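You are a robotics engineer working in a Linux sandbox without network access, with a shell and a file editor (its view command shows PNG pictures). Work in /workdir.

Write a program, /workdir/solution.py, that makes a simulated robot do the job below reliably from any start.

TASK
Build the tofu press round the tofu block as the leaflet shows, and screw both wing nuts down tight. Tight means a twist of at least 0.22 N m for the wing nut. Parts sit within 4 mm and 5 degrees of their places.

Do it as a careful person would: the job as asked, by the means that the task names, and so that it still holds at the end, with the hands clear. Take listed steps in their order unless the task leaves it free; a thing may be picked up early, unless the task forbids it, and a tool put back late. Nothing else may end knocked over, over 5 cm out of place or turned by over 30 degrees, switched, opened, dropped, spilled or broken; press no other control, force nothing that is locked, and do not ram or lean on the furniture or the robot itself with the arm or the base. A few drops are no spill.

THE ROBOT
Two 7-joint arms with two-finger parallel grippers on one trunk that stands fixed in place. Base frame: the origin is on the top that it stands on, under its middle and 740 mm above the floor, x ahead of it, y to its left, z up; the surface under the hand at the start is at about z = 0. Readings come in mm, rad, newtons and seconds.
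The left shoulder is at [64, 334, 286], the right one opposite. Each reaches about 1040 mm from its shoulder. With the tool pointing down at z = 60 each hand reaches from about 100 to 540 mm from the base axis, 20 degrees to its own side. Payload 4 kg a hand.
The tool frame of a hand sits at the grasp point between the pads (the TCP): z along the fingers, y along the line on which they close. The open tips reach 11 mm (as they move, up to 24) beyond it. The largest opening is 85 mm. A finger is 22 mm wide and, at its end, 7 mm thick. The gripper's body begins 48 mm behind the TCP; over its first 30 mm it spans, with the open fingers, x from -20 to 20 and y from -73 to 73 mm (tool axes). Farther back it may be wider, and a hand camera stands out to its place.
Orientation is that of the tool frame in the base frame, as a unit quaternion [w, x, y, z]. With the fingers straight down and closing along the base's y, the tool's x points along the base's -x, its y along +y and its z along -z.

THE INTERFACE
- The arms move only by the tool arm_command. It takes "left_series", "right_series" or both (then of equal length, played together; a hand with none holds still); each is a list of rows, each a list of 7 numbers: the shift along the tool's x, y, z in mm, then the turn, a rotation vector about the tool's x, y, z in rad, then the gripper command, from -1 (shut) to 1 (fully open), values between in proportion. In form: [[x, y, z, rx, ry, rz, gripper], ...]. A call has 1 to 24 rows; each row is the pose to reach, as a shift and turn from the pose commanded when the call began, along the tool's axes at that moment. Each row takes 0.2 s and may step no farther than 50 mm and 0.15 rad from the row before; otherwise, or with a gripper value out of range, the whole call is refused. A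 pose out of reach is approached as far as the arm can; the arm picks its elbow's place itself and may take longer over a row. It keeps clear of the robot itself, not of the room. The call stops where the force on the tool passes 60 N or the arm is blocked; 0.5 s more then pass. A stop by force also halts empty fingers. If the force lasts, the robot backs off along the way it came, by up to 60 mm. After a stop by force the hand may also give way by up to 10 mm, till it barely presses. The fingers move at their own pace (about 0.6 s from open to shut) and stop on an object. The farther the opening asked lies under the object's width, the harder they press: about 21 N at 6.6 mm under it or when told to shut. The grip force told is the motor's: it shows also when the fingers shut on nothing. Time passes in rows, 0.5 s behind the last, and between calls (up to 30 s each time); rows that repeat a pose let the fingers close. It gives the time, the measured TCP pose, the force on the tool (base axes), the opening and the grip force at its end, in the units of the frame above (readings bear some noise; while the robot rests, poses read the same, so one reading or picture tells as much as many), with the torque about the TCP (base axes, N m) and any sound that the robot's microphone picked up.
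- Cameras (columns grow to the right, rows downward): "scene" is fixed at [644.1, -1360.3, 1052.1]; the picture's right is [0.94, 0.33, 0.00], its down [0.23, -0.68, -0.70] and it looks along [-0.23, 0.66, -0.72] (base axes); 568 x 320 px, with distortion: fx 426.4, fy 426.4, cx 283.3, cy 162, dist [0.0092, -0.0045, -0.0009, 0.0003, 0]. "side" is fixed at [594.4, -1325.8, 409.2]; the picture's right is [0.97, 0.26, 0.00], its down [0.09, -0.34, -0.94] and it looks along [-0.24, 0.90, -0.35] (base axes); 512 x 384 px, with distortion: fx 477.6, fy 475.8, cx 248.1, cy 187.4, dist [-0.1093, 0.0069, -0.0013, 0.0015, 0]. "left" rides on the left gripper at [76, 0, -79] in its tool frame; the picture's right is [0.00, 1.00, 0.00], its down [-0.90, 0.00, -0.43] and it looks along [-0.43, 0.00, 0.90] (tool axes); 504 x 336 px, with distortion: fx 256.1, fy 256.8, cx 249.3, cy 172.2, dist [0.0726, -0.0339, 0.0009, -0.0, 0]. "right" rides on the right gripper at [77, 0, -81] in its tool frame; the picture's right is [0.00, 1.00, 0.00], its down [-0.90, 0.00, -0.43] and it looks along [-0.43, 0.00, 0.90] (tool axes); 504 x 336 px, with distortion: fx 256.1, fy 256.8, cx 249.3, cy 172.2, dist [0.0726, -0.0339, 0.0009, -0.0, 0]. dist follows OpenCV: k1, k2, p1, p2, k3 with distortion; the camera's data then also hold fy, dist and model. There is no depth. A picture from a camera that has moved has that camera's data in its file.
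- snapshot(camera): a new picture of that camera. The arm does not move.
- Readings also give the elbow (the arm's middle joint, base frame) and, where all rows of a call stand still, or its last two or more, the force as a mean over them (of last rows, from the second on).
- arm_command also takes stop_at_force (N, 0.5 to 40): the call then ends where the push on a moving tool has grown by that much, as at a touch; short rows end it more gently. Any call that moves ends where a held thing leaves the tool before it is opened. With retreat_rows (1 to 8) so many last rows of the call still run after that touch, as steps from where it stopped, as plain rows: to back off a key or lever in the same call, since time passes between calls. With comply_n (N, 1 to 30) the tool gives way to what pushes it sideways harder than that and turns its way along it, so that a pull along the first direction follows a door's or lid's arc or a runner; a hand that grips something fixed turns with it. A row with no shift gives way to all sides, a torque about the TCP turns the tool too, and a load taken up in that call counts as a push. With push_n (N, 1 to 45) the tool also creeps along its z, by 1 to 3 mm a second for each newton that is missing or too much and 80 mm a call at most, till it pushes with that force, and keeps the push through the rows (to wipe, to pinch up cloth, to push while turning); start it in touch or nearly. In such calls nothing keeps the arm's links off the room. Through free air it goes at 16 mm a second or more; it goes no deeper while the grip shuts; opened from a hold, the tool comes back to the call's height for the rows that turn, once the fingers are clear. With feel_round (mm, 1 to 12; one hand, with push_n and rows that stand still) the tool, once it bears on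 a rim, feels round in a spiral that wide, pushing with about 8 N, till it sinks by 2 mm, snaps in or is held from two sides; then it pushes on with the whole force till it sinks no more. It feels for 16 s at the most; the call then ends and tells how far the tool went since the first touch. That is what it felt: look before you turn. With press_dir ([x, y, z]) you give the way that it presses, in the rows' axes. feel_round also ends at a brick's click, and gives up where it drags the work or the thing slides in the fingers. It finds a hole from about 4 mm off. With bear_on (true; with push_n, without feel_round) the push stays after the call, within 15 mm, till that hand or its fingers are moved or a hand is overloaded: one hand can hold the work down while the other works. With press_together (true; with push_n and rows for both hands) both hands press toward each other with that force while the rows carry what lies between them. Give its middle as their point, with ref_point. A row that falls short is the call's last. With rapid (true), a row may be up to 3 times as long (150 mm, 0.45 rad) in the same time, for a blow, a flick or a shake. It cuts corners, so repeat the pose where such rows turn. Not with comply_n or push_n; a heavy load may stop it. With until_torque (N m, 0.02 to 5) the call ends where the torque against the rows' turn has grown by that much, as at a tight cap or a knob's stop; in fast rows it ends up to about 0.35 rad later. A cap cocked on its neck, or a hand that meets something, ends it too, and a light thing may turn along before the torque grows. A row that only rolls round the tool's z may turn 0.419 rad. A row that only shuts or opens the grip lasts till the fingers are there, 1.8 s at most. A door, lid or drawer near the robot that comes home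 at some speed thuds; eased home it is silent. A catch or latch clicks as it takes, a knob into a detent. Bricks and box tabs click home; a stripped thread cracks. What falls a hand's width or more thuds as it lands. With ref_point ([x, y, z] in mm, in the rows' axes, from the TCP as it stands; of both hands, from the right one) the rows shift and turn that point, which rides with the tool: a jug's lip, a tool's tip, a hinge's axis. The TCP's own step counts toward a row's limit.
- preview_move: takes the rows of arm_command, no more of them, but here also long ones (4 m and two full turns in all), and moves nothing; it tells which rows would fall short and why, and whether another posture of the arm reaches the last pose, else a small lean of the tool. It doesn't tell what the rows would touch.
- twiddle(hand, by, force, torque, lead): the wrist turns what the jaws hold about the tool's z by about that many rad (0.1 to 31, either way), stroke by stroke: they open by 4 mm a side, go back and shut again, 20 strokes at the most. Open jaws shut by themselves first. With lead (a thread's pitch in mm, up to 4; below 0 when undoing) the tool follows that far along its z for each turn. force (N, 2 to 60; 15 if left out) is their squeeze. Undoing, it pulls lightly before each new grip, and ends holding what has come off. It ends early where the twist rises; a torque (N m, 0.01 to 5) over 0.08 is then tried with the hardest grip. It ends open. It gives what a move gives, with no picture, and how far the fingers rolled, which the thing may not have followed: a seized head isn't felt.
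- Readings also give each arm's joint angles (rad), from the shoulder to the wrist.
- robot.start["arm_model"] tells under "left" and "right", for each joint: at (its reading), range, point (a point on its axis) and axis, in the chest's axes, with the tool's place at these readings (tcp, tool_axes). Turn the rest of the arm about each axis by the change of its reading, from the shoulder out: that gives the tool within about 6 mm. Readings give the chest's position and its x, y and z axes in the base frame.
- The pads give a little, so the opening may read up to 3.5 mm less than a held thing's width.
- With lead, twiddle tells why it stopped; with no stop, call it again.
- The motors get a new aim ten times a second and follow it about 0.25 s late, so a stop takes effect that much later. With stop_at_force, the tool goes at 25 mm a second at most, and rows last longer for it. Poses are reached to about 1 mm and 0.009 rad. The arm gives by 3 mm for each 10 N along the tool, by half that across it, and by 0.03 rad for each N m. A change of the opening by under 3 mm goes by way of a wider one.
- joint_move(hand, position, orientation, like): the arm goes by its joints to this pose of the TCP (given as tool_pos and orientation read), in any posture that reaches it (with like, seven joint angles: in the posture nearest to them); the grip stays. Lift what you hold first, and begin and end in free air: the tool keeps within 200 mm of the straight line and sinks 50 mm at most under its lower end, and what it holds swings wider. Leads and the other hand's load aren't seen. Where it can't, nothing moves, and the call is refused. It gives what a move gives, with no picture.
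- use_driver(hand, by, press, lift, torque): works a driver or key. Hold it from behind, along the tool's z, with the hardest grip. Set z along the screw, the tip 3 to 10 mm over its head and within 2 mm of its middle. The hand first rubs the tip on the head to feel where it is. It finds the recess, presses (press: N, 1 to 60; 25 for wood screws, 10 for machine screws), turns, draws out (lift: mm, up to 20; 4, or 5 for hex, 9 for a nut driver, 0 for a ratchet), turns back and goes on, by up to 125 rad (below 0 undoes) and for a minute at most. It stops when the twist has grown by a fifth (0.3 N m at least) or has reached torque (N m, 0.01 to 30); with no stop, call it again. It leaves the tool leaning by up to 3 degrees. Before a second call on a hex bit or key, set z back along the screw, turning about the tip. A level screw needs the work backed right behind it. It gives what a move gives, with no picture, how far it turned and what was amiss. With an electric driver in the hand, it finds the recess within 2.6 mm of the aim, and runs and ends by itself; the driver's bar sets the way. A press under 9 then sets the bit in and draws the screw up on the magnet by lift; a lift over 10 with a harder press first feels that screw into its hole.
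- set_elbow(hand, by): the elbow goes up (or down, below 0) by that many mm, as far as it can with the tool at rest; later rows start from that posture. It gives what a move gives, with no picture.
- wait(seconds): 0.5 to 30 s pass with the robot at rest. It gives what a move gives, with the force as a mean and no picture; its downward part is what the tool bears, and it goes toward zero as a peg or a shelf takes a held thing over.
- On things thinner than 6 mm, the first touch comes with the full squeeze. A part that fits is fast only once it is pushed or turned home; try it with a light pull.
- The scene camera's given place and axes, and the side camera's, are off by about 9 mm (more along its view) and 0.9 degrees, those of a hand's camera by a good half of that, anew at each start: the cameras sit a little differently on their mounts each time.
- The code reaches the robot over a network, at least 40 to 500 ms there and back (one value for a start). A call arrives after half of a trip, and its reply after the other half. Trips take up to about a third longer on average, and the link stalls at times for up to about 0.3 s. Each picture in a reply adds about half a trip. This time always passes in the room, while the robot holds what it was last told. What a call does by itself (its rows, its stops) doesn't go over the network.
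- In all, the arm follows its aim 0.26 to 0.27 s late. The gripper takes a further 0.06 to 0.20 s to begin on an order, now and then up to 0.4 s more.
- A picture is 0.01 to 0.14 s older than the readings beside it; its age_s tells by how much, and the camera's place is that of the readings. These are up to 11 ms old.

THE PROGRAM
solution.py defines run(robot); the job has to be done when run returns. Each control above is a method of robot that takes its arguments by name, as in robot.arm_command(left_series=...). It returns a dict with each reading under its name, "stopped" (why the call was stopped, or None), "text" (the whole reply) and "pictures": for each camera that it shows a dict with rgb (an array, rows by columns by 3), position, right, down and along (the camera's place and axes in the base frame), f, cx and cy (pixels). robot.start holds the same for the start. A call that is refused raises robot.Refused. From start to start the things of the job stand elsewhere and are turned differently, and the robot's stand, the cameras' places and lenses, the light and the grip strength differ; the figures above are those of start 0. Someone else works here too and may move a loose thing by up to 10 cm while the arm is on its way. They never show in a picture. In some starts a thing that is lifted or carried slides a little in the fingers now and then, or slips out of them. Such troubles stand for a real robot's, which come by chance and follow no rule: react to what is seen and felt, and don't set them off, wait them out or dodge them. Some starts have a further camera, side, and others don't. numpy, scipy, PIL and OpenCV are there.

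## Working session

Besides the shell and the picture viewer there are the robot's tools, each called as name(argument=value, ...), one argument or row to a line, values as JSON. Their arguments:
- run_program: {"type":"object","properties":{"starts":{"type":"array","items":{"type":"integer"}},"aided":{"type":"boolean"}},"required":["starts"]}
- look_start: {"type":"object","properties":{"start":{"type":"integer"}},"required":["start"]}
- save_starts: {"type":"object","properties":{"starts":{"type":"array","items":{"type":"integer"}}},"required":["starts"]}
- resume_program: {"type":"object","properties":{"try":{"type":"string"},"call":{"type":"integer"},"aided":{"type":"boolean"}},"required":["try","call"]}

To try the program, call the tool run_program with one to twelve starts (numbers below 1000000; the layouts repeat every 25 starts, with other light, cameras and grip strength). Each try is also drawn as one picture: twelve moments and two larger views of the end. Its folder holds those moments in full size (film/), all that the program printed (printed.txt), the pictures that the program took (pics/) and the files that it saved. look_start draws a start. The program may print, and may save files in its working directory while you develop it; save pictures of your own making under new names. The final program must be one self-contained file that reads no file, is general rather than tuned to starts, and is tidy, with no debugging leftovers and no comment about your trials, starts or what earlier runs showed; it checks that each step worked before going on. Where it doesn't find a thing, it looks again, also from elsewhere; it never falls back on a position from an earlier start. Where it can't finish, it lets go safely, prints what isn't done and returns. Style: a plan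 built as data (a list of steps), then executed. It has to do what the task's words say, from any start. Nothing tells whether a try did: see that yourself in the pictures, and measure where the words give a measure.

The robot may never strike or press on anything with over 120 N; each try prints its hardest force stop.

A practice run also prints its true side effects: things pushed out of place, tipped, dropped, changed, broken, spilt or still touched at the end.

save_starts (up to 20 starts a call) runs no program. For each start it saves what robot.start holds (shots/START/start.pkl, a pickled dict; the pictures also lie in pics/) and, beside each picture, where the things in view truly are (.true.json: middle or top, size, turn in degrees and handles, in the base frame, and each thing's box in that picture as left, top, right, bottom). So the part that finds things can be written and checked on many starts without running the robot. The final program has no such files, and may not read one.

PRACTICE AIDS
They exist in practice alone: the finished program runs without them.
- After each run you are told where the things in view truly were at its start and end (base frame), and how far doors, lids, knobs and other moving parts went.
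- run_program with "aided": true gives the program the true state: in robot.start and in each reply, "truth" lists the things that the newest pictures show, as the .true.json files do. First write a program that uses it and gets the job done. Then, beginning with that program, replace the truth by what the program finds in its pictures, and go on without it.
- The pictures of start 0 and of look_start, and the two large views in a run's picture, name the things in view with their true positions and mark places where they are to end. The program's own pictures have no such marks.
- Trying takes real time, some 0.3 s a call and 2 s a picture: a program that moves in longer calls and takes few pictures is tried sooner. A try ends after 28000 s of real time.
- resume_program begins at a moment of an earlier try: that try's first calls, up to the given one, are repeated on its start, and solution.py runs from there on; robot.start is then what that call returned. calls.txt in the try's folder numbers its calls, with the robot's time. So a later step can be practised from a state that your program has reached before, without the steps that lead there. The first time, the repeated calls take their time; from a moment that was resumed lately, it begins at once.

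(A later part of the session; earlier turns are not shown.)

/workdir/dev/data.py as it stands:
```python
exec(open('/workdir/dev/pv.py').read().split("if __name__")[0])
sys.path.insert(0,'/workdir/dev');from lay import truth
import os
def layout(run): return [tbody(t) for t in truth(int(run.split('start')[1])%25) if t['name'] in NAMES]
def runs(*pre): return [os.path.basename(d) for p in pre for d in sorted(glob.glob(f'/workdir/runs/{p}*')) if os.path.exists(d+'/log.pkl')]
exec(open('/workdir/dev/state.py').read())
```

```bash
cd /workdir && cat src/e_room.py src/f_grasps.py
```

```text
# ------------------------------------------------------------ moving about

PASSING_GAP = 16.0
GAPS = ((PASSING_GAP, PASSING_GAP), (PASSING_GAP, 3), (9, 3), (4, 3))     # to things and to the robot, widest first
CRUISE = ROD_TOP + 22       # what travels stays above this height
PARKED = (0.05, 0, 0.45, 0, 0.5)      # the five middle joints of an arm that stands aside


class Room:
    """What stands on and round the table, and moves of the arms that keep clear of it."""

    def __init__(self, robot):
        self.robot = robot
        self.arms = [Arm(robot, side) for side in ("right", "left")]
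        self.homes = {arm: arm.pose for arm in self.arms}
        self.parked = set()
        self.things = []
        self.table = Body(TABLE, frame())
        self.fixtures = [Body(TRUNK, frame())] + [Body(PEDESTAL, frame(*arm.chain.shoulder[:2])) for arm in self.arms]
        self.walls = []

    def other(self, arm):
        return self.arms[1 - self.arms.index(arm)]

    def obstacles(self, *but):
        return [body for body in self.things + self.fixtures + self.walls if body not in but and not body.lost]

    def free(self, arm, start, end, gaps=GAPS[0]):
        """Whether the arm can go by its joints from one posture to another."""
        other = self.other(arm)
        beside = other.spheres(other.angles, 45.0)
        obstacles = self.obstacles(arm.held, *self.fixtures) + [self.table]
        count = int(np.abs((end - start) * (750, 750, 400, 450, 350, 380, 130)).sum() / 28) + 1
        for share in sorted(np.linspace(0, 1, count), key=lambda s: (s * 4.0001) % 1):
            spheres = arm.spheres(start + share * (end - start))
            if any(clearance(spheres, bodies, gap) < gap for bodies, gap in zip((obstacles, self.fixtures), gaps)):
                return False
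            few = np.vstack([spheres[:20], spheres[20::9]])
            if (cdist(few[:, :3], beside[:, :3]) - few[:, 3:] - beside[:, 3]).min() < 1.5 * gaps[1] + 10:
                return False
        return True

    def all_free(self, arm, postures, gaps):
        return all(self.free(arm, start, end, gaps) for start, end in zip(postures, postures[1:]))

    @staticmethod
    def lifted(arm, pose, angles, level):
        """The pose and posture straight above a pose, as near to a level as the arm reaches."""
        for height in np.arange(level - pose[2, 3], 1, -15.0):
            higher = arm.chain.solve(raised(pose, height))
            if higher is not None and abs(higher[6] - angles[6]) < 1.5:
                return raised(pose, height), higher
        return pose, angles

    def route(self, arm, start, angles, goal):
        """The lowest way to a goal: a pose to rise to, and the postures to go through before sinking."""
        end = arm.chain.solve(goal)
        if end is None:
            return None
        hang = max(pose[2, 3] - arm.spheres(posture)[:, 2].min() for pose, posture in ((start, angles), (goal, end)))
        levels = np.arange(np.clip(min(start[2, 3], goal[2, 3]), CRUISE + hang, 420), 430, 30)
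        for gaps, level in product(GAPS, levels):
            top, first = self.lifted(arm, start, angles, level)
            last = self.lifted(arm, goal, end, level)[1]
            if self.free(arm, first, first, gaps) and self.free(arm, last, last, gaps):
                for vias in self.detours(arm, first, last, level + 30):
                    if self.all_free(arm, [first, *vias, last], gaps):
                        return top, [*vias, last]
        return None

    @staticmethod
    def detours(arm, first, last, level):
        """Postures to go through between two others: none, one at an easy reach, or two with the whole arm raised."""
        yield []
        via = arm.chain.forward((first + last) / 2)[2]
        outward = via[:2, 3] - arm.chain.shoulder[:2]
        via[:3, 3] = *(via[:2, 3] - outward * (1 - np.clip(norm(outward), 330, 480) / norm(outward))), level
        if (middle := arm.chain.solve(via)) is not None:
            yield [middle]
        yield [posture - 0.3 * np.eye(7)[1] for posture in (first, last)]

    @staticmethod
    def swing(arm, end):
        """Go by the joints, in pieces that keep the tool near a straight line."""
        start = arm.angles
        path = np.array([arm.chain.forward(angles)[2][:3, 3] for angles in np.linspace(start, end, 7)])
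        if norm(path - np.linspace(path[0], path[-1], 7)).max() > 90 or path[:, 2].min() < path[::6, 2].min() - 25:
            Room.swing(arm, (start + end) / 2)
            Room.swing(arm, end)
        else:
            arm.swing(end)

    @staticmethod
    def adjust(arm, goal):
        """Make a small move in free air by the joints, which leaves no doubt about the pose commanded."""
        angles = arm.chain.solve(goal, 0.01)
        if angles is None or np.abs(angles - arm.angles).max() > 1:
            arm.line(goal)
        else:
            arm.swing(angles)

    def travel(self, arm, goal, way=None):
        """Take the tool to a goal: up, across and down."""
        self.park(self.other(arm))
        way = way or self.route(arm, arm.pose, arm.angles, goal)
        if way is None:
            raise Trouble(f"the {arm.side} arm has no free way")
        self.parked.discard(arm)
        if way[0][2, 3] > arm.pose[2, 3] + 1 and not arm.line(way[0]):
            raise Trouble(f"the {arm.side} arm was stopped: {arm.stopped}")
        for angles in way[1]:
            self.swing(arm, angles)
        if arm.aim[2, 3] > goal[2, 3] + 1 and not arm.line(goal, stop_at_force=8):
            stopped = arm.stopped
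            arm.line(raised(arm.pose, 25))
            raise Trouble(f"the {arm.side} hand met something on its way down: {stopped}")

    def park(self, arm):
        """Raise an arm over its own foot, out of the other's way."""
        if arm in self.parked:
            return
        outward = self.homes[arm][:2, 3] - arm.chain.shoulder[:2]
        heading = arm.chain.senses[0] * np.arctan2(outward[1], outward[0])
        levels = np.arange(arm.pose[2, 3], max(arm.pose[2, 3], 420) + 1, 40)
        for gaps, swerve, level in product(GAPS[1:], (0, -0.4, 0.4, -0.8, 0.8), levels):
            top, first = self.lifted(arm, arm.pose, arm.angles, level)
            end = np.array([heading + swerve, *PARKED, np.clip(first[6], -2, 2)])
            for middle in ([], [np.append(first[0], end[1:])], [np.append(end[0], first[1:])]):
                if self.all_free(arm, [first, *middle, end], gaps):
                    arm.line(top)
                    for angles in (*middle, end):
                        self.swing(arm, angles)
                    self.parked.add(arm)
                    return
        raise Trouble(f"the {arm.side} arm has no free way to stand aside")

    def look(self, arm, target, reach, heading=None, tilt=0.35):
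        """Take a picture of a point from a distance, with the camera on the side `heading` if it can be."""
        self.park(self.other(arm))
        target, choices = np.array(target, float), []
        sight = arm.camera[:3, :3] @ turn((0.13, 0, 0))[:, 2]
        for yaw, lean, back in product(np.arange(-6, 6) * np.pi / 6, (0, -0.3, 0.3, -0.6, 0.65), (1, 1.3, 1.7)):
            pose = frame(yaw=(heading or 0) + yaw) @ FINGERS_DOWN @ motion(rotation=(0, tilt + lean, 0))
            eye = target - pose[:3, :3] @ sight * reach * back
            pose[:3, 3] = eye - pose[:3, :3] @ arm.camera[:3, 3]
            cost = 5 * abs(lean) + 6 * (back - 1)
            angles = arm.chain.solve(pose, 0.12)
            if angles is not None:
                cost += 0.3 * np.abs(angles - arm.angles).max() if heading is None else 1.5 * abs(yaw)
                choices.append((cost, eye, pose, angles))
        for _, eye, pose, angles in sorted(choices, key=lambda choice: choice[0]):
            screens = [body for body in self.obstacles() if body.model.height > 200]
            if any(hidden(target[None], eye, body.pose, body.model.boxes).any() for body in screens):
                continue
            if clearance(placed(pose, hand_spheres(FULL_OPENING, 16.0)), self.obstacles(), PASSING_GAP) < PASSING_GAP:
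                continue
            way = self.free(arm, angles, angles) and self.route(arm, arm.pose, arm.angles, pose)
            if way:
                self.travel(arm, pose, way)
                return arm.picture()
        raise Trouble(f"the {arm.side} camera cannot get a view of {np.round(target)}")


# ------------------------------------------------------------------ grasps

Hold = namedtuple("Hold", "width squeeze tips span offset", defaults=(0,))
Way = namedtuple("Way", "cost hold tool carried")       # the tool's pose on a part as it closes, and once it has lifted it
Grasp = namedtuple("Grasp", "cost arm hold tool carried goal")

# Per part: the width held, how far under that the fingers are told to shut, the lowest place of their tips
# (they close along its y), how far along its x they may be shifted, and where along it they sit best.
HOLDS = {
    DRAIN: [Hold(57, 12, frame(z=3), 24)],
    TOFU: [Hold(52, 4, frame(z=8), 18)],
    LONG: [Hold(12, 12, frame(z=59.5), 18, -9)],
    SHORT: [Hold(12, 12, frame(z=54), 18)],
    LID: [Hold(22, 12, frame(z=18), 18), Hold(72, 12, frame(z=18, yaw=np.pi / 2), 0)],
    BAR: [Hold(30, 12, frame(z=2.5), 42)],
    NUT: [Hold(46, 12, frame(z=6), 0)] + [Hold(18, 12, frame(z=3, yaw=np.pi / 2 + yaw), 0) for yaw in (0, -0.45, 0.45)]
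    + [Hold(3, 12, frame(z=10, yaw=np.pi / 2), 0, offset) for offset in (-21, 21)],
}
# Parts that fall upright when let go tipped: the axis that they tip about, and an angle at which they fall over.
SELF_RIGHTING = {NUT: (1, 1.15), LID: (0, 2.55)}
FINGER_ROOM = 10        # the fingers come and go this much wider than the part
LEANS = (0, -0.12, 0.12, -0.18, 0.18, -0.26, 0.26)      # of the hand, sideways, for what lies far out or askew
HOVER = 45.0
AMPLE_GAP, LEAST_GAP = 7.0, 1.5


def ways_of(holds, leans=(0,)):
    """The ways to set the tool on a part, plainest first."""
    ways = []
    for (rank, hold), flip, tilt, lean in product(enumerate(holds), (0, np.pi), np.arange(-5, 6) * 0.13, leans):
        for offset in (0,) if lean else np.arange(-hold.span, hold.span + 1, 6):
            height = 11 * abs(np.sin(tilt)) + abs(lean) * (hold.width / 2 + 5)
            tips = hold.tips @ frame(yaw=flip) @ frame(hold.offset + offset + 7 * np.tan(tilt), 0, height)
            pads = tips @ FINGERS_DOWN @ motion(rotation=(0, tilt, 0)) @ frame(z=-7)
            poses = (pads @ motion(rotation=(angle, 0, 0)) @ frame(z=7 - tip_reach(hold.width)) for angle in (lean, 0))
            ways.append(Way(4 * abs(tilt) + abs(offset) / 8 + 40 * abs(lean) + 3 * rank, hold, *poses))
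    return sorted(ways, key=lambda way: way.cost)


def drawn_back(tool, length):
    """The tool's pose higher up in the plane of its pads."""
    up = np.cross(tool[:3, 1], np.cross((0, 0, 1), tool[:3, 1]))
    return motion(length * up / norm(up)) @ tool


def hand_gap(room, arm, body, hold, pose, rise):
    """The gap round a hand that comes down to a pose from `rise` above; below zero if it cannot."""
    if pose[2, 2] > -0.48:
        return -1
    postures = [arm.chain.solve(drawn_back(pose, height), 0.1) for height in (0, rise)]
    if any(angles is None for angles in postures) or np.abs(postures[0] - postures[1]).max() > 1.2:
        return -1
    opening = min(hold.width + FINGER_ROOM, FULL_OPENING)
    hand, obstacles = placed(pose, hand_spheres(opening, 6.0)), room.obstacles(body)
    if hand[:, 2].min() < 1:
        return -1
    tall = [other for other in obstacles if other.model.height > 200]
    swept = [placed(drawn_back(pose, height), hand_spheres(opening, 16.0)) for height in (0, 15, 40, 80)]
    gap = clearance(np.vstack(swept), tall, clearance(arm.links(postures[0]), [*obstacles, room.table], 3 * AMPLE_GAP))
    return clearance(np.vstack([hand, *swept[1:3]]), [other for other in obstacles if other not in tall], gap / 3)


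def best_grasp(room, body, ways, goals, rise, enough=None):
    """The plainest grasp with room to take a part to one of the goals, or the first that is plain `enough`; else None."""
    def strain(pose, height):
        gap = hand_gap(room, arm, body, hold, pose, height)
        if gap < LEAST_GAP:
            return np.inf
        failures = sum(other is arm and distance(pose, failed) < 20 for other, failed in room.thwarted)
        return 14 / gap - 14 / AMPLE_GAP + 8 * max(0, 2.48 - tilt_of(pose)) + 4 * failures

    best, limit = None, enough or np.inf
    for (cost, hold, tool, carried), arm in product(ways, room.arms):
        cost += 0 if arm.mount.known else 2
        cost += strain(body.pose @ tool, HOVER) if cost < limit else 0
        for goal in goals:
            if cost < limit - 0.1 and (total := cost + strain(goal @ carried, rise)) < limit:
                sweep, *_, roll = np.abs(arm.chain.solve(goal @ carried) - arm.chain.solve(body.pose @ tool))
                total += 0.2 * sweep + 0.05 * roll
                if total < limit:
                    best, limit = Grasp(total, arm, hold, tool, carried, goal), 0 if enough else total
    return best


def keeled(pose):
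    return tilt_of(pose) > 0.5


def ways_round(model, holds):
    """The ways for holds at which the open hand keeps clear of the part itself."""
    hand, body = hand_spheres(holds[0].width + FINGER_ROOM, 6.0), Body(model, frame())
    return [way for way in ways_of(holds) if clearance(placed(way.tool, hand), [body], 2) >= 2]


@lru_cache(None)
def ways_across(model, axis, top, sense):
    """The ways to pinch a part along one of its axes, coming down on one end of another."""
    across, upward, ways = np.eye(3)[axis], sense * np.eye(3)[top], []
    for box in model.boxes if model is LID else [model.bounds]:
        axes = np.column_stack([np.cross(across, upward), across, upward])
        length, width, height = np.rint(np.abs((box[3:] - box[:3]) @ axes))
        face = motion((box[:3] + box[3:] + height * upward) / 2, turn_of(axes))
        if width + FINGER_ROOM <= FULL_OPENING:
            ways += ways_round(model, [Hold(width, 3 if model is TOFU else 20, face @ frame(z=-depth), 6 * (length // 20))
                                       for depth in np.minimum(height - (1.5, 4, 6.5), (28, 20, 13))])
    return ways


def righting_ways(body):
    """The ways to pinch a part that has keeled over."""
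    if body.model is NUT:
        floor = max(apply(body.pose, body.shape.edges[:, :3])[:, 2].min(), 0)
        tips = frame(*apply(body.pose, (0, 0, 17.5))[:2], floor, np.arctan2(-body.pose[0, 1], body.pose[1, 1]))
        return ways_round(NUT, [Hold(46, 20, inverse(body.pose) @ raised(tips, lift), 0) for lift in (0, 2)])
    up = body.pose[2, :3]
    ways = [ways_across(body.model, axis, top, np.sign(up[top]))
            for axis, top in permutations(range(3), 2) if abs(up[top]) > 0.45]
    return sorted(sum(ways, []), key=lambda way: way.cost)


def relay_grasp(room, body, goals=(), rise=HOVER):
    """A grasp that takes a part to a free spot on the table from which it is easier to get to a goal, or None."""
    def stops(axis=0, angle=0.0):
        rests = [motion(rotation=way * np.eye(3)[axis]) for way in {angle, -angle}]
        rests = [raised(rest, -apply(rest, body.model.spheres(16.0)[:, :3])[:, 2].min() if angle else 0) for rest in rests]
        return [frame(*spot, k * np.pi / 4) @ rest for spot, k, rest in product(spots, range(8), rests)]

    def leading_to(targets, poses, height, enough, ways=None):
        start, chosen = body.pose, []
        for pose in poses:
            body.pose = pose
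            if len(chosen) < 24 and best_grasp(room, body, ways or righting_ways(body)[:60], targets, height, enough):
                chosen.append(pose)
        body.pose = start
        return chosen

    def choices():
        upright = stops()
        if goals:
            upright = leading_to(goals, upright, rise, 3.5, plain) or leading_to(goals, upright, rise, 12, plain)
        yield ways_of(HOLDS[body.model], LEANS), upright
        if keeled(body.pose):
            ways, (axis, lying) = righting_ways(body), SELF_RIGHTING.get(body.model, (0, np.pi / 2))
            if body.model in SELF_RIGHTING:
                stages = [stops(axis, angle) for angle in (0.2, 0.4, 0.55, 0.7)]
            else:
                stages = [leading_to(upright, stops(1, np.pi / 2), HOVER, 9, plain) + upright]
            yield from product([ways], stages)
            yield ways, leading_to(stages[-1][:48], stops(axis, lying), HOVER, 9) or stops(axis, lying)

    plain, spots = ways_of(HOLDS[body.model]), []
    for spot in sorted(room.spots, key=lambda spot: norm(spot - room.base.pose[:3, 3])):
        if len(spots) < 14 and all(norm(spot - other) > 85 for other in spots):
            if clearance(np.array([(*spot, norm(body.model.bounds[:2]))]), room.obstacles(body), 25) >= 25:
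                spots.append(spot)
    return next(filter(None, (best_grasp(room, body, ways, poses, HOVER) for ways, poses in choices())), None)
```

```bash
cd /workdir && cat src/g_surveyor.py src/i_plan.py
```

```text
# --------------------------------------------------------------- surveying

NUDGED = (2, 2, 1e-3, 1e-6, 1e-6, 0.02)
ANY_HEIGHT = (5, 5, 5, 1e-6, 1e-6, 0.1)
LEANING = (1, 1, 1, 0.1, 0.01, 0.01)
LOOSE_THINGS = (BAR, LID, TOFU, DRAIN, SAUCER, NUT, NUT)
CLOSE_LOOK = 230.0
CLEARLY = 0.62          # so much of a body's edges has to show


class Surveyor(Room):
    """Finds out where things are, and finds them again when they have moved."""

    def __init__(self, robot):
        super().__init__(robot)
        self.base = self.stand = None
        self.spots = []                     # points well inside the table's edges

    def panorama(self, arm, middle):
        """Pictures all round from high over the table."""
        self.park(self.other(arm))
        outward = middle[:2] - arm.chain.shoulder[:2]
        spot = arm.chain.shoulder[:2] + outward / norm(outward) * np.clip(norm(outward) - 60, 320, 450)
        angles = arm.chain.solve(frame(*spot, 410, np.arctan2(outward[1], outward[0]) + np.pi / 2) @ FINGERS_DOWN)
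        pictures = []
        for roll in np.linspace(1, -1, 4) * np.copysign(2.4, arm.angles[6]):
            posture = np.append(angles[:6], roll)
            if self.free(arm, arm.angles, posture):
                self.parked.discard(arm)
                self.swing(arm, posture)
                pictures.append(arm.picture())
        return pictures

    def add(self, pictures, model, centre, radius=650):
        body = find(pictures, model, self.obstacles(), centre, radius) if pictures else None
        if body:
            self.things += [body, *body.load]
        note(" found", model.name, body and show(body.pose), [d[:2] for d in DEBUG]); DEBUG.clear()  #D
        return body

    def measure_table(self, pictures, leaflet):
        """Find how far the table goes, and keep the arms from going beyond its back and its ends."""
        grid = grid_round((0, 0), 900, 20)
        bare = plan_view(pictures, [picture.unblocked for picture in pictures], NOT_TABLE, apply(self.base.pose, grid))
        cells = grid[cv2.erode(np.uint8(bare < -0.3), np.ones((3, 3), np.uint8)) > 0]
        cells = np.vstack([cells, apply(inverse(self.base.pose) @ leaflet.pose, LEAFLET.corners[::2])])
        shoulders = apply(inverse(self.base.pose), [arm.chain.shoulder for arm in self.arms])
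        for yaw in (-np.pi / 2, 0, np.pi / 2):
            outward = frame(yaw=yaw)[:3, 1]
            edge = max((cells @ outward).max() + 20, (shoulders @ outward).max() + 75)
            self.walls.append(Body(WALL, self.base.pose @ frame(*outward * edge, yaw)))
            note(" wall", edge)  #D
        inside = ((grid >= cells.min(0) + 80) & (grid <= cells.max(0) - 80))[..., :2].all(2)
        self.spots = apply(self.base.pose, grid[::2, ::2][inside[::2, ::2]])

    def survey(self, _):
        """Find the base, the stand and the leaflet from on high, then the loose things from closer by."""
        middle = np.mean([pose[:3, 3] for pose in self.homes.values()], 0)
        for arm in self.arms:
            arm.line(self.lifted(arm, arm.pose, arm.angles, 340)[0])
        for share, arm in product((0, 0.6), self.arms):
            self.things, self.walls, arm.mount = [], [], Mount()
            pictures = self.panorama(arm, middle + share * (self.homes[arm][:3, 3] - middle))
            self.base, self.stand = (self.add(pictures, model, middle) for model in (BASE, STAND))
            if self.base and self.stand:
                calibrate(pictures, [self.base, self.stand], self.obstacles())
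                leaflet = self.add(pictures, LEAFLET, middle)
                if leaflet:
                    break
            arm.mount = Mount()
        else:
            raise Trouble("the base, the stand and the leaflet are not all in sight")
        if (inverse(self.base.pose) @ leaflet.pose)[1, 3] < 0:
            self.base.move(self.base.pose @ frame(yaw=np.pi))
        self.measure_table(pictures + [Picture(self.robot.start["pictures"]["scene"], Mount())], leaflet)
        pictures = self.learn_mount(arm, pictures)
        for model in LOOSE_THINGS:
            if not self.add(pictures, model, self.base.pose[:3, 3]) and model is not SAUCER:
                self.search(model)

    def learn_mount(self, arm, pictures=()):
        """Find where an arm's camera truly sits, from views of the base and the stand. Gives the pictures."""
        towards = self.stand.pose[:3, 3] - self.base.pose[:3, 3]
        heading = np.arctan2(towards[1], towards[0])
        views = ((-0.25, 300, -0.5, 0.1), (0.7, 330, 0, 0.45), (-0.15, 330, 0.5, 0.3), (0.6, 290, 1, 0.1))
        pictures = list(pictures)
        for share, reach, side, tilt in views:
            target = self.base.pose[:3, 3] + share * towards + (0, 0, 20)
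            pictures.append(self.look(arm, target, reach, heading + side * np.pi, tilt))
        calibrate(pictures, [self.base, self.stand], self.obstacles())
        note(" mount", arm.side, show(arm.mount.correction), show(self.base.pose), support(pictures, self.base, self.obstacles()))  #D
        if support(pictures, self.base, self.obstacles()) < CLEARLY:
            arm.mount = Mount()
            raise Trouble(f"the pictures of the {arm.side} camera do not agree")
        return pictures

    def trusted(self, arm):
        """The arm, once its camera can be trusted."""
        if not arm.mount.known:
            self.learn_mount(arm)
        return arm

    def watcher(self, target):
        """An arm that is ready to look at a point."""
        arm = self.trusted(min(self.arms, key=lambda arm: norm(arm.chain.shoulder - target) - 150 * arm.mount.known
                               + 100 * (arm in self.parked)))
        if arm.width < FULL_OPENING:
            arm.fingers(FULL_OPENING)
        return arm

    def sweep(self, centre, spacing):
        """Points all over the table, outward from a given one."""
        targets = [np.append(centre[:2], 0)]
        for spot in sorted(self.spots, key=lambda spot: norm(spot - targets[0])):
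            if all(norm(spot - target) > spacing for target in targets):
                targets.append(spot)
        return targets

    def search(self, model):
        """Look over the table, from changing sides, till a thing shows that stands on it."""
        for turned, target in product((0, 2.1), self.sweep(self.base.pose[:3, 3], 270)):
            inward = self.base.pose[:3, 3] - target
            with suppress(Trouble):
                picture = self.look(self.watcher(target), target, 340, np.arctan2(inward[1], inward[0]) + turned)
                if self.add([picture], model, target, 330):
                    return

    def look_round(self, target, heading, tilt):
        """Pictures of a point from three sides."""
        arm, pictures = self.watcher(target), []
        for turned in (0, 2.1, -2.1):
            with suppress(Trouble):
                pictures.append(self.look(arm, target, 280, heading + turned, tilt))
        return pictures

    def recover(self, body, seat):
        """Find a lost part, however it lies; it may also have fallen into its seat."""
        for carrier in (self.base, self.stand):
            carrier.load = [part for part in carrier.load if not part.lost]
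        for target in self.sweep(body.middle(), 190)[:12]:
            pictures = self.look_round(target + (0, 0, 30), yaw_of(self.base.pose) - np.pi / 2, -0.05)
            for thing in (self.base, self.stand):
                if norm(thing.pose[:3, 3] - target) < 200:
                    self.follow(pictures, thing)
            self.check_walls(pictures)
            others = [*self.obstacles(), self.table]
            pose = find_fallen(pictures, body.model, others, target, 170, [seat]) if pictures else None
            if pose is not None:
                target = Body(body.model, pose).middle()
                pictures = self.look_round(target, yaw_of(pose) + np.pi / 2, -0.25) + pictures[:1]
                pose = find_fallen(pictures, body.model, others, target, 25, [pose])
            if pose is not None:
                body.pose, body.lost = pose, False
                if body.model in (DRAIN, TOFU, BAR) and tilt_of(pose) > np.pi / 2:
                    body.pose = pose @ motion((0, 0, body.model.height), (np.pi, 0, 0))
                if tilt_of(body.pose) < (0.2 if body.model is NUT else 0.025):
                    body.pose = levelled(body.pose)
                    fit(pictures, [body], self.obstacles(), ANY_HEIGHT)
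                return
        raise Trouble(f"the {body.model.name} is nowhere to be seen")

    def check_walls(self, pictures):
        """Count a long board as loose again if nothing locks it yet and it is seen to lean in its groove."""
        if any(part.model is SHORT for part in self.base.load):
            return
        for board in [part for part in self.base.load if part.model is LONG]:
            upright, others = board.pose, self.obstacles()
            guesses = [upright @ motion(rotation=(roll, 0, 0)) for roll in (0, -0.1, 0.1, -0.2, 0.2, -0.3, 0.3)]
            if best_fit(pictures, board, others, guesses, LEANING) > CLEARLY and tilt_of(board.pose) > 0.06:
                self.base.load.remove(board)
                note("NOTE wall leans", show(inverse(upright) @ board.pose))  #D
            else:
                board.pose = upright

    def follow(self, pictures, body):
        """Bring a body's pose up to date from pictures. Tells whether it shows there."""
        others, last = self.obstacles(body, *body.load), body.pose
        fit(pictures, [body], others, NUDGED)
        seen, near = support(pictures, body, others), body.pose
        if seen < 0.75:
            snap(pictures, body, others, 15, 0.1)
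            fit(pictures, [body], others)
            if support(pictures, body, others) < seen + 0.1:
                body.move(near)
            seen = support(pictures, body, others)
        note("  follow", body.model.name, show(inverse(last) @ body.pose)[[0, 1, 5]], round(seen, 2))  #D
        if seen < 0.55:
            body.move(last)
        return seen >= 0.55

    def recognise(self, picture, body):
        """Find a body in a picture, where it was or wherever near there on the table it has been put."""
        others, last = self.obstacles(body, *body.load), body.pose
        on_table = body.model in LOOKS and last[2, 3] < 6 and tilt_of(last) < 0.01
        found = on_table and find([picture], body.model, others, last[:3, 3], 260)
        note("  recognise", body.model.name, found and show(inverse(body.pose) @ found.pose), [d[:2] for d in DEBUG]); DEBUG.clear()  #D
        if found:
            flipped = body.model is not STAND and abs(yaw_of(inverse(last) @ found.pose)) > np.pi / 2
            body.move(found.pose @ frame(yaw=np.pi * flipped))
        elif best_fit([picture], body, others, [last], ON_TABLE) < 0.7:
            body.move(last)
            return False
        return True

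    def locate(self, arm, body):
        """Look closely at a thing, from other sides if need be. Gives the picture that shows it."""
        for heading, reach in ((None, 1), (yaw_of(body.pose) + 2.1, 1.2), (yaw_of(body.pose) - 1, 1.4)):
            picture = self.look(arm, body.middle(), reach * CLOSE_LOOK, heading)
            if body in self.stand.load and not self.follow([picture], self.stand):
                self.recognise(picture, self.stand)
            if self.recognise(picture, body):
                return picture
        body.lost = body is not self.base
        raise Trouble(f"the {body.model.name} is not where it was")


# -------------------------------------------------------------------- plan

# For a part: its seat in the base's frame, how far above that it meets what guides it, how far above
# it is held for a last look, how far aside it tries again, and the way it is put in.
Step = namedtuple("Step", "title skill model seat entry hover play insert", defaults=(None,) * 5 + (lower_in,))
ACROSS = np.pi / 2
ATTEMPTS = 10

PLAN = [
    Step("find the parts", Builder.survey),
    Step("set the drain board on the dowels", Builder.fit_part, DRAIN, frame(z=22), 9, 30, 1.5),
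    Step("lay the tofu on the drain board", Builder.fit_part, TOFU, frame(z=38), 0, 25, 0),
    Step("stand the far long board in its groove", Builder.fit_part, LONG, frame(0, 36, 16), 6, 45, 0.7, slot_in),
    Step("stand the near long board in its groove", Builder.fit_part, LONG, frame(0, -36, 16), 6, 45, 0.7, slot_in),
    Step("slot the first short board over them", Builder.fit_part, SHORT, frame(61, 0, 22, ACROSS), 34, 84, 0.8),
    Step("slot the second short board over them", Builder.fit_part, SHORT, frame(-61, 0, 22, ACROSS), 34, 84, 0.8),
    Step("lay the lid on the tofu", Builder.fit_part, LID, frame(z=74), 16, 40, 1.0),
    Step("slide the cross bar over the rods", Builder.fit_part, BAR, frame(z=114), 28, 52, 1.8),
    Step("put the first wing nut on its rod", Builder.fit_part, NUT, frame(ROD_X, 0, THREAD_START), 4.5, 30, 1.2),
    Step("screw the first wing nut down tight", Builder.screw_down, NUT, frame(ROD_X, 0, BAR_TOP)),
    Step("put the second wing nut on its rod", Builder.fit_part, NUT, frame(-ROD_X, 0, THREAD_START), 4.5, 30, 1.2),
    Step("screw the second wing nut down tight", Builder.screw_down, NUT, frame(-ROD_X, 0, BAR_TOP)),
    Step("take the hands away", Builder.stand_clear),
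]


def steps_left(builder, done):
    """The steps not done yet, and those whose part has left its place since."""
    for title in [title for title, part in done.items() if part and (part.lost or part not in builder.base.load)]:
        del done[title]
    return [step for step in PLAN if step.title not in done]


def run(robot):
    builder, done, failures = Builder(robot), {}, Counter()
    while (left := steps_left(builder, done)) and failures[left[0].title] < ATTEMPTS:
        step = left[0]
        note(step.title)  #D
        try:
            done[step.title] = step.skill(builder, step)
        except (Trouble, ArithmeticError, LookupError, ValueError, cv2.error) as trouble:
            note("TROUBLE", trouble if isinstance(trouble, Trouble) else "CRASH " + traceback.format_exc())  #D
            print(f"{step.title}: {trouble}")
            failures[step.title] += 1
            builder.back_off()
    if left:
        with suppress(Trouble):
            builder.stand_clear(left[-1])
        print("Not done:", "; ".join(step.title for step in left))
    else:
        print("The press is built and both wing nuts are tight.")
```

```bash
cd /workdir && cat src/h_builder.py
```

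```text
# ---------------------------------------------------------------- building

HELD_FAST = (0.2, 0.2, 0.2, 0.002, 0.003, 0.002)
SLIDING = (0.25, 0.3, 3, 0.002, 0.03, 0.002)
TOUCH = 4.0
NUDGES = np.array([(0, 0), (1, 0.5), (-1, -0.5), (0, 1.1), (0, -1.1), (-1, 0.5), (1, -0.5)])
# A long board's leading outer corner against its seat: ahead, outward, up, roll, pitch, and the rows to get there.
CORNER_FIRST = ((-4, 0.5, 26, 0.16, 0.06, 3), (-4, 0, 10, 0.16, 0.06, 2), (-4, -1.2, 8, 0.16, 0.06, 1),
                (-4, -1.2, 2.5, 0.16, 0.06, 3), (-4, 1.6, 2, 0.16, 0.06, 3), (-4, 1, 2, 0, 0.06, 3),
                (2.2, 0.3, 2, 0, 0.06, 3), (2.2, 0, 1.5, 0, 0, 4))
THREAD_START, PITCH = 137.5, 1.25
FORK, FORK_OPEN = 22, 58    # openings at which the fingers drive a nut's wings, and pass them
STROKE, WOUND_BACK = np.pi + 0.6, 2.4
TIGHT = 0.38                # N m; well over what is asked, for the noise in the readings


class Builder(Surveyor):
    """The skills that put the press together."""

    def __init__(self, robot):
        super().__init__(robot)
        self.thwarted, self.attempt = [], []    # (arm, tool pose) at the ends of carries that failed, and of this one
        self.tries = Counter()                  # how often each part has been chosen
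        self.origin = self.first_grip = None    # where the held part came from, and how it was held then

    def take(self, body, plan):
        """Pick a part up with the grasp that `plan` gives for where it lies."""
        grasp, expected = plan(), body.pose
        far = self.locate(self.trusted(grasp.arm) if grasp else self.watcher(body.middle()), body)
        if distance(expected, body.pose) > 1:
            grasp = plan()
        if not grasp:
            raise Trouble(f"no hand has room to take the {body.model.name}")
        arm = self.trusted(grasp.arm)
        note(" grasp", arm.side, round(grasp.cost, 1), str(round(np.degrees(np.arccos(-grasp.tool[2, 2])))) + 'L' * int(abs(grasp.tool[2, 1]) > .01), grasp.hold.width)  #D
        width = grasp.hold.width
        arm.fingers(width + FINGER_ROOM)
        self.thwarted.append((arm, body.pose @ grasp.tool))
        self.travel(arm, drawn_back(body.pose @ grasp.tool, HOVER))
        near, expected = arm.picture(), body.pose
        fit([far, near], [body], self.obstacles())
        note(" near", show(inverse(expected) @ body.pose)[[0, 1, 5]], round(support([near], body, self.obstacles()), 2))  #D
        if support([near], body, self.obstacles()) < 0.48:
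            body.pose = expected
            raise Trouble(f"the {body.model.name} has been moved")
        arm.line(body.pose @ grasp.tool, 5, stop_at_force=TOUCH)
        if distance(arm.pose, body.pose @ grasp.tool) > 3:
            raise Trouble(f"the fingers did not get down beside the {body.model.name}")
        arm.fingers(width - grasp.hold.squeeze)
        note(" shut", arm.opening, arm.force)  #D
        if not (width + arm.width) / 2 < arm.opening < width + 3 + 0.4 * distance(grasp.tool, grasp.carried):
            arm.fingers(width + FINGER_ROOM)
            raise Trouble(f"the fingers did not close on the {body.model.name}")
        self.attempt = [self.thwarted.pop(), (arm, grasp.goal @ grasp.carried)]
        self.stand.load = [board for board in self.stand.load if board is not body]
        miss = inverse(arm.pose) @ body.pose @ grasp.tool
        self.first_grip = motion(miss[:3, 3] * (1, 0, 1), turn_of(miss) * (0, 1, 0)) @ inverse(grasp.carried)
        self.origin, arm.held, arm.grip, arm.clasp = body.pose, body, self.first_grip, arm.opening
        arm.picture()  #D
        arm.line(raised(arm.aim, HOVER), 8)
        return grasp

    def check_grip(self, arm):
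        """See, against two backgrounds, how far the held part has slid and swung in the fingers. Gives a picture."""
        body, here, hand = arm.held, arm.aim, hand_spheres(round(arm.opening), 16.0)
        sides = [raised(here @ frame(x), 15) for x in (-8, 8)]
        arm.line(max(sides, key=lambda pose: clearance(placed(pose, hand), self.obstacles(body), 30)))
        aside = arm.picture()
        arm.line(here)
        picture = arm.picture()
        aside.given, aside.tool = picture.given, picture.tool
        expected = arm.pose @ self.first_grip
        pads = frame(*apply(arm.pose, (0, 0, 12)), np.arctan2(-arm.pose[0, 1], arm.pose[1, 1]))
        unmoved = best_fit([aside, picture], body, [], [expected], HELD_FAST, inverse(expected) @ pads)
        seen = 0  #D
        if unmoved < 0.83:
            fast = body.pose if unmoved > 0.5 else expected
            guesses = [pads @ motion((0, 0, -slide), (0, pitch, 0)) @ inverse(pads) @ expected
                       for pitch, slide in product((0, -0.04, 0.04, -0.1, 0.1), (0, 3, 6, 10))]
            seen = best_fit([aside, picture], body, [], guesses, SLIDING, inverse(expected) @ pads)
            if seen < max(unmoved + 0.17, 0.6):
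                body.pose = fast
        note(" slip", show(inverse(expected) @ body.pose), round(unmoved, 2), round(max(seen, unmoved), 2), arm.opening)  #D
        arm.grip = inverse(arm.pose) @ body.pose
        return picture

    def let_go(self, arm):
        body, arm.held = arm.held, None
        arm.fingers(arm.opening + FINGER_ROOM)
        arm.line(drawn_back(arm.aim, HOVER), 8)
        return body

    def put_down(self, arm, place):
        """Set the held part down outside the press."""
        self.travel(arm, tool_for(arm, place, z=HOVER))
        self.check_grip(arm)
        in_slot = arm.held.model in (LONG, SHORT) and 3 < place[2, 3] < 10
        if not lower_in(arm, place, 10 * in_slot, 1.5):
            arm.line(tool_for(arm, place), 3, stop_at_force=TOUCH)
        body = self.let_go(arm)
        body.pose, body.lost = place, tilt_of(place) > 0.1

    def next_part(self, model, place):
        """The loose part of a kind that lies nearest to a place, any lost one having been found first."""
        def loose():
            return [body for body in self.things if body.model is model and (body.lost or body not in self.base.load)]

        if not loose() and model in LOOSE_THINGS:
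            self.search(model)
        for body in loose():
            if body.lost:
                built = [part for part in self.base.load if not part.lost]
                self.recover(body, place)
                if self.base.load != built:
                    raise Trouble("a long side board has been upset")
        if not loose():
            raise Trouble(f"no {model.name} is to be seen")
        body = min(loose(), key=lambda body: (self.tries[body] // 2, body in self.stand.load, apart(body.pose, place)))
        self.tries[body] += 1
        return body

    def relay(self, body, grasp, place):
        """Set a part down where its grasp leads, and see how it comes to lie."""
        self.put_down(grasp.arm, grasp.goal)
        if body.lost:
            self.recover(body, place)

    def clear_press(self, model):
        """Take whatever lies loose on the press off it, unless it is of the kind that goes in next."""
        for body in self.things:
            over = (beyond(BASE.bounds, apply(inverse(self.base.pose), body.middle())[:, None]) < 0).all()
            if over and body.model in HOLDS and body.model is not model and not body.lost and body not in self.base.load:
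                self.relay(body, self.take(body, lambda: relay_grasp(self, body)), body.pose)

    def fit_part(self, step):
        """Take a part to its seat, by way of the table if need be, let it go and see that it sits there. Gives the part."""
        def direct():
            return best_grasp(self, body, ways_of(HOLDS[body.model]), goals, rise)

        def plan():
            return not keeled(body.pose) and direct() or relay_grasp(self, body, goals, rise) or direct()

        self.clear_press(step.model)
        body = self.next_part(step.model, self.base.pose @ step.seat)
        turns = np.arange(12) * np.pi / 6 if body.model is NUT else (0, np.pi)
        seats, rise = [step.seat @ frame(yaw=yaw) for yaw in turns], max(step.hover + 15, HOVER)
        for _ in range(6):
            goals = [self.base.pose @ seat for seat in seats]
            if sits_at(body, goals[0]):
                self.base.load.append(body)
                return body
            grasp = self.take(body, plan)
            seat = next((seat for seat, goal in zip(seats, goals) if goal is grasp.goal), None)
            if seat is None:
                self.relay(body, grasp, goals[0])
            else:
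                self.put_in(grasp.arm, step, seat)
                self.check_seat(grasp.arm, body, seat)
        raise Trouble(f"the {body.model.name} gets no nearer to its place")

    def put_in(self, arm, step, seat):
        """Bring the held part over its seat, look at both, put it in and let go."""
        self.travel(arm, tool_for(arm, self.base.pose @ seat, z=step.hover))
        for spread in (1, 1, 2):
            if not self.follow([self.check_grip(arm)], self.base):
                self.put_down(arm, self.origin)
                self.locate(arm, self.base)
                raise Trouble("the press has been moved")
            place = self.base.pose @ seat
            self.adjust(arm, tool_for(arm, place, z=step.hover))
            if step.insert(arm, place, step.entry, spread * step.play, seat):
                self.let_go(arm).pose = place
                return
            arm.line(raised(arm.aim, step.hover - proud(arm, place)), 4)
        raise Trouble(f"the {arm.held.model.name} does not go in")

    def check_seat(self, arm, body, seat):
        for heading in (None, yaw_of(self.base.pose) - 1, yaw_of(self.base.pose) - 2.2):
            picture = self.look(arm, body.middle(), CLOSE_LOOK, heading)
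            self.follow([picture], self.base)
            seen = best_fit([picture], body, self.obstacles(), [self.base.pose @ seat], ON_TABLE)
            note(" set", show(inverse(self.base.pose @ seat) @ body.pose)[[0, 1, 5]], round(seen, 2))  #D
            if seen > CLEARLY and sits_at(body, self.base.pose @ seat):
                return
            body.pose = self.base.pose @ seat
        body.lost = True
        raise Trouble(f"the {body.model.name} does not sit in its place")

    def fork_for(self, nut):
        """An arm that can spin its fingers round a nut, and its most upright pose there with the wrist wound back."""
        choices = []
        for arm, lean, swerve in product(self.arms, np.arange(0, 0.3, 0.03), (0, -1.5, 1.5, np.pi)):
            outward = nut.pose[:3, 3] - arm.chain.shoulder
            heading = np.arctan2(outward[1], outward[0])
            tips = frame(*nut.pose[:3, 3] + (0, 0, 7), heading + swerve) @ motion(rotation=(0, -lean, 0))
            pose = tips @ FINGERS_DOWN @ frame(z=-tip_reach(FORK), yaw=swerve + np.pi / 2)
            angles = arm.chain.solve(pose)
            if angles is not None:
                choices.append((lean + 0.1 * (not arm.mount.known), arm, pose @ frame(yaw=angles[6] - WOUND_BACK)))
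        obstacles = [body for body in self.obstacles() if body is not self.base and body not in self.base.load]
        for _, arm, pose in sorted(choices, key=lambda choice: choice[0]):
            swept = [placed(pose @ frame(yaw=roll), hand_spheres(FORK_OPEN, 16.0)) for roll in np.arange(0, 5, 0.4)]
            if arm.chain.solve(raised(pose, 30)) is not None and clearance(np.vstack(swept), obstacles, 12) >= 12:
                return arm, pose
        raise Trouble("no hand has room to turn the wing nut")

    def screw_down(self, step):
        """Spin a nut down its rod with the fingers astride its hub, then pull it tight. Gives the nut."""
        nut = min(self.base.load, key=lambda part: apart(part.pose, self.base.pose @ step.seat))
        arm = self.trusted(self.fork_for(nut)[0])
        self.follow([self.look(arm, nut.middle(), CLOSE_LOOK)], self.base)
        nut.pose = frame(*(self.base.pose @ step.seat)[:2, 3], nut.pose[2, 3], yaw_of(nut.pose))
        arm, fork = self.fork_for(nut)
        roll = (yaw_of(fork) - yaw_of(nut.pose) - np.pi / 2) % np.pi
        note(" fork", arm.side, np.degrees(np.arccos(-fork[2, 2])).round(), roll)  #D
        arm.fingers(FORK_OPEN)
        self.travel(arm, raised(fork @ frame(yaw=roll), 30))
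        if not arm.line(fork @ frame(yaw=roll), 4, stop_at_force=TOUCH):
            raise Trouble("the fingers did not get down beside the wing nut")
        for _ in range(24):
            arm.fingers(FORK)
            if arm.opening > FORK + 8:
                roll = (roll + np.pi / 2) % np.pi
            elif drive(arm, fork):
                break
            else:
                sunk = min(PITCH / 2, nut.pose[2, 3] - BAR_TOP)
                roll, fork, nut.pose = 0, raised(fork, -sunk), raised(nut.pose, -sunk)
            arm.fingers(FORK_OPEN)
            arm.roll(roll - rolled(arm, fork))
            arm.line(fork @ frame(yaw=roll))
        else:
            raise Trouble("the wing nut does not come tight")
        note(" tight after", _, arm.moment)  #D
        wings = yaw_of(inverse(self.base.pose) @ arm.pose) + np.pi / 2 + 0.7
        arm.fingers(FORK_OPEN)
        arm.line(raised(arm.aim, 30), 8)
        self.check_seat(arm, nut, step.seat @ frame(yaw=wings))
        return nut

    def back_off(self):
        """Put back whatever a hand holds, or else set it down where it is, and lift the hands clear."""
        for arm in self.arms:
            with suppress(Trouble):
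                if arm.held:
                    self.thwarted += self.attempt
                    self.put_down(arm, self.origin)
            with suppress(Trouble):
                if arm.held:
                    arm.line(raised(arm.aim, -arm.held.pose[2, 3]), 5, stop_at_force=TOUCH)
                    self.let_go(arm).lost = True
            with suppress(Trouble):
                if arm.pose[2, 3] < CRUISE + HOVER:
                    arm.line(drawn_back(arm.aim, HOVER), 8)

    def stand_clear(self, _):
        for arm in self.arms:
            self.park(arm)


def sits_at(body, place):
    """Whether a part is in a place; a nut is so anywhere on the thread, however turned."""
    miss = inverse(place) @ body.pose
    if body.model is NUT:
        return norm(miss[:2, 3]) < 2.8 and abs(miss[2, 3]) < 10 and tilt_of(miss) < 0.05
    return norm(miss[:3, 3]) < 2.8 and np.hypot(wrap(yaw_of(miss), np.pi), tilt_of(miss)) < 0.05


def tool_for(arm, place, x=0.0, y=0.0, z=0.0):
    """The tool's pose that puts the held part beside a place and above it."""
    return raised(place @ frame(x, y), z) @ inverse(arm.grip)


def proud(arm, place):
    return (arm.pose @ arm.grip)[2, 3] - place[2, 3]


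def state(word, arm, place):  #D
    note("  " + word, show(inverse(place) @ arm.pose @ arm.grip), arm.force, str(arm.stopped)[30:40])  #D
def lower_in(arm, place, entry, play, seat=None):
    """Lower the held part; where it meets a rim at the height `entry`, lift it and try a little to the side."""
    if not arm.line(tool_for(arm, place, z=entry + 4), 4, stop_at_force=3) and proud(arm, place) > entry + 5:
        state("early", arm, place)  #D
        return False
    for x, y in play * NUDGES:
        arm.line(tool_for(arm, place, x, y, entry + 4), stop_at_force=TOUCH)
        arm.line(tool_for(arm, place, x, y, max(entry - 6, -3)), 1, stop_at_force=2.5)
        if 1.5 < proud(arm, place) < entry - 3:
            arm.line(tool_for(arm, place, x / 2, y / 2, -3), 3, stop_at_force=6)
        state("peck", arm, place)  #D
        if proud(arm, place) < (np.clip(entry / 2, 2.5, 5) if entry else 4):
            return True
        arm.line(tool_for(arm, place, x, y, entry + 4), 4)
    return False


def rolled(arm, fork):
    return (yaw_of(inverse(fork) @ arm.aim) + 0.5) % (2 * np.pi) - 0.5


def drive(arm, fork):
    """Turn a nut through one stroke, and on in small steps once it bites. Tells whether it is tight."""
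    for _ in range(4):
        if arm.roll(STROKE - rolled(arm, fork), until_torque=0.15):
            note("  stroke", arm.angles.round(2), arm.force, arm.moment)  #D
            break
        twists = [arm.moment[2]]
        while rolled(arm, fork) < STROKE + 0.8 and (len(twists) < 5 or np.mean(twists[-3:]) > 0.06):
            arm.play([arm.aim @ frame(yaw=0.04)] * 3)
            twists.append(arm.moment[2])
            if min(twists[-2:]) > TIGHT:
                note("  twists", twists, arm.force, arm.opening)  #D
                return True
        note("  false stop", twists)  #D
    return False


def slot_in(arm, place, entry, play, seat):
    """Set one corner of a long board into its groove, slide it to the walls and lower the rest."""
    ahead, outward = np.sign(seat[0, 0]), np.sign(seat[1, 1] * seat[1, 3])
    corner = motion((82 * ahead, 6 * outward, 0))
    poses = [arm.aim]
    for x, y, z, roll, pitch, rows in CORNER_FIRST:
        lean = motion((ahead * x, outward * y, z), (0, ahead * pitch, 0)) @ motion(rotation=(-outward * roll, 0, 0))
        goal = tool_for(arm, place @ corner @ lean @ inverse(corner))
        poses += [between(poses[-1], goal, (row + 1) / rows) for row in range(rows)]
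    arm.play(poses[1:] + [tool_for(arm, place, ahead * play, 0, 0.5)], stop_at_force=10)
    state("in", arm, place)  #D
    arm.press([arm.aim] * 6, 6)
    state("pushed", arm, place)  #D
    return proud(arm, place) < entry / 2 and norm(turn_of(inverse(place) @ arm.held.pose)) < 0.05
```

```bash
cd /workdir && ls runs | tail -15; grep -h "false stop\|twists" runs/027_*/notes.txt | cut -c1-220 | head -70; cat dev/t12.py; cat dev/ed.py
```

```text
026_start316
026_start317
026_start320
027_start402
027_start403
027_start408
027_start409
027_start410
027_start412
027_start413
027_start417
027_start421
027_start422
027_start423
027_start424
443 p82   twists [np.float64(0.01), np.float64(0.07), np.float64(0.2), np.float64(0.2), np.float64(0.26), np.float64(0.3), np.float64(0.38), np.float64(0.39), np.float64(0.43)] [ 0.4 -0.5 -0.1] 24.2
549 p90   twists [np.float64(0.06), np.float64(0.13), np.float64(0.16), np.float64(0.18), np.float64(0.23), np.float64(0.34), np.float64(0.3), np.float64(0.34), np.float64(0.41), np.float64(0.46)] [-0.2 -0.2 -0.5] 24.2
462 p86   false stop [np.float64(0.1), np.float64(0.0), np.float64(-0.04), np.float64(0.0), np.float64(0.03)]
468 p86   twists [np.float64(0.0), np.float64(0.04), np.float64(0.24), np.float64(0.27), np.float64(0.44), np.float64(0.46)] [-2.2 -2.  -0.7] 24.8
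590 p94   false stop [np.float64(0.27), np.float64(0.01), np.float64(0.02), np.float64(0.0), np.float64(0.1)]
596 p94   twists [np.float64(0.05), np.float64(0.18), np.float64(0.32), np.float64(0.37), np.float64(0.48), np.float64(0.49)] [ 1.  -0.4 -0.3] 24.4
362 p62   twists [np.float64(0.02), np.float64(0.1), np.float64(0.18), np.float64(0.2), np.float64(0.22), np.float64(0.16), np.float64(0.25), np.float64(0.32), np.float64(0.36), np.float64(0.43), np.float64(0.44)] [-2.  
468 p70   twists [np.float64(0.01), np.float64(0.1), np.float64(0.22), np.float64(0.28), np.float64(0.22), np.float64(0.23), np.float64(0.38), np.float64(0.33), np.float64(0.41), np.float64(0.52)] [ 2.9  1.9 -0.1] 26.0
431 p77   twists [np.float64(0.03), np.float64(0.13), np.float64(0.16), np.float64(0.2), np.float64(0.19), np.float64(0.27), np.float64(0.3), np.float64(0.34), np.float64(0.42), np.float64(0.44)] [ 0.3 -0.4 -0.1] 25.2
546 p85   twists [np.float64(0.03), np.float64(0.06), np.float64(0.19), np.float64(0.18), np.float64(0.24), np.float64(0.3), np.float64(0.35), np.float64(0.36), np.float64(0.42), np.float64(0.46)] [ 0.4 -0.9 -0.9] 24.9
389 p71   twists [np.float64(-0.01), np.float64(0.08), np.float64(0.17), np.float64(0.22), np.float64(0.23), np.float64(0.26), np.float64(0.34), np.float64(0.36), np.float64(0.38), np.float64(0.43), np.float64(0.54)] [-0
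514 p83   twists [np.float64(0.01), np.float64(0.09), np.float64(0.17), np.float64(0.18), np.float64(0.26), np.float64(0.29), np.float64(0.32), np.float64(0.37), np.float64(0.43), np.float64(0.47)] [-0.1  2.7 -0.5] 25.2
385 p70   twists [np.float64(-0.02), np.float64(0.07), np.float64(0.11), np.float64(0.25), np.float64(0.23), np.float64(0.27), np.float64(0.3), np.float64(0.35), np.float64(0.39), np.float64(0.45)] [ 0.  -3.6  0.4] 24.9
540 p87   twists [np.float64(0.02), np.float64(0.02), np.float64(0.19), np.float64(0.19), np.float64(0.21), np.float64(0.32), np.float64(0.34), np.float64(0.33), np.float64(0.43), np.float64(0.47)] [-0.7 -0.6  1. ] 24.5
363 p62   twists [np.float64(0.01), np.float64(0.16), np.float64(0.21), np.float64(0.21), np.float64(0.21), np.float64(0.26), np.float64(0.3), np.float64(0.39), np.float64(0.4)] [ 0.8  0.1 -0.1] 25.4
469 p70   twists [np.float64(-0.03), np.float64(0.08), np.float64(0.15), np.float64(0.21), np.float64(0.24), np.float64(0.3), np.float64(0.29), np.float64(0.29), np.float64(0.41), np.float64(0.39)] [1.6 2.7 1.3] 25.6
397 p66   twists [np.float64(-0.02), np.float64(0.07), np.float64(0.18), np.float64(0.2), np.float64(0.25), np.float64(0.26), np.float64(0.27), np.float64(0.36), np.float64(0.38), np.float64(0.37), np.float64(0.48), np.f
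507 p74   false stop [np.float64(0.09), np.float64(0.01), np.float64(-0.02), np.float64(-0.01), np.float64(-0.02)]
518 p74   twists [np.float64(0.01), np.float64(0.05), np.float64(0.2), np.float64(0.35), np.float64(0.47), np.float64(0.45)] [ 1.8 -0.8 -0.3] 24.9
401 p71   twists [np.float64(0.01), np.float64(0.1), np.float64(0.18), np.float64(0.19), np.float64(0.25), np.float64(0.29), np.float64(0.29), np.float64(0.26), np.float64(0.4), np.float64(0.45)] [ 0.3 -0.3 -0.7] 25.2
571 p92   twists [np.float64(0.03), np.float64(0.09), np.float64(0.17), np.float64(0.24), np.float64(0.22), np.float64(0.26), np.float64(0.32), np.float64(0.34), np.float64(0.38), np.float64(0.46), np.float64(0.48)] [ 0.
402 p74   twists [np.float64(-0.03), np.float64(0.03), np.float64(0.16), np.float64(0.22), np.float64(0.31), np.float64(0.32), np.float64(0.33), np.float64(0.4), np.float64(0.45)] [-0.1 -0.5 -0.6] 24.4
508 p82   twists [np.float64(0.0), np.float64(0.04), np.float64(0.2), np.float64(0.21), np.float64(0.23), np.float64(0.28), np.float64(0.37), np.float64(0.35), np.float64(0.41), np.float64(0.47)] [ 1.6  1.  -0.1] 24.5
405 p70   twists [np.float64(-0.03), np.float64(0.04), np.float64(0.11), np.float64(0.25), np.float64(0.24), np.float64(0.28), np.float64(0.34), np.float64(0.4), np.float64(0.38), np.float64(0.43), np.float64(0.53)] [-0.
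511 p78   twists [np.float64(0.0), np.float64(0.05), np.float64(0.22), np.float64(0.23), np.float64(0.18), np.float64(0.28), np.float64(0.32), np.float64(0.35), np.float64(0.41), np.float64(0.44)] [ 0.  -1.2  0.2] 24.5
403 p71   twists [np.float64(-0.07), np.float64(0.0), np.float64(0.09), np.float64(0.21), np.float64(0.25), np.float64(0.33), np.float64(0.31), np.float64(0.38), np.float64(0.45), np.float64(0.5)] [ 0.  -0.4 -0.5] 24.6
504 p79   false stop [np.float64(0.06), np.float64(0.01), np.float64(0.02), np.float64(0.01), np.float64(-0.01)]
509 p79   twists [np.float64(-0.01), np.float64(0.12), np.float64(0.31), np.float64(0.47), np.float64(0.52)] [-0.4  0.2  0.4] 24.5
# leaflet detection from the first panorama
exec(open('/workdir/dev/data.py').read())
def one(r):
    L,P=load(r);T=layout(r);t=[b for b in T if b.model is LEAFLET][0];o=[b for b in T if b.model in(BASE,STAND,LONG,SHORT)]
    mid=np.mean([L['start'][s+'_tool_pos'] for s in('left','right')],0);DEBUG.clear()
    b=find(P[:4],LEAFLET,o,mid,650);e=show(inverse(t.pose)@DEBUG[0][2])[[0,1,5]]
    return r,bool(b),[d[:2] for d in DEBUG],e,np.hstack([draw(p,[Body(LEAFLET,DEBUG[0][2])],.75,o) for p in P[:4]])
from multiprocessing import Pool;cv2.setNumThreads(1);ims=[]
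for r in Pool(2).imap(one,runs(*sys.argv[1:])):
    print(*r[:4])
    if r[2][0][1]<.58: ims.append(r[4])
if ims: cv2.imwrite('pics/z.png',np.vstack(ims[:4]))
def sub(p,old,new):
    s=open(p).read();assert s.count(old)==1,(p,old,s.count(old));open(p,'w').write(s.replace(old,new))
def between(p,a,b,new):
    s=open(p).read();i=s.index(a);j=s.index(b,i) if b else len(s);open(p,'w').write(s[:i]+new+s[j:])
A,B,C,D,E,F,G,H,I=sorted(__import__('glob').glob('/workdir/src/*.py'))[:9]
```

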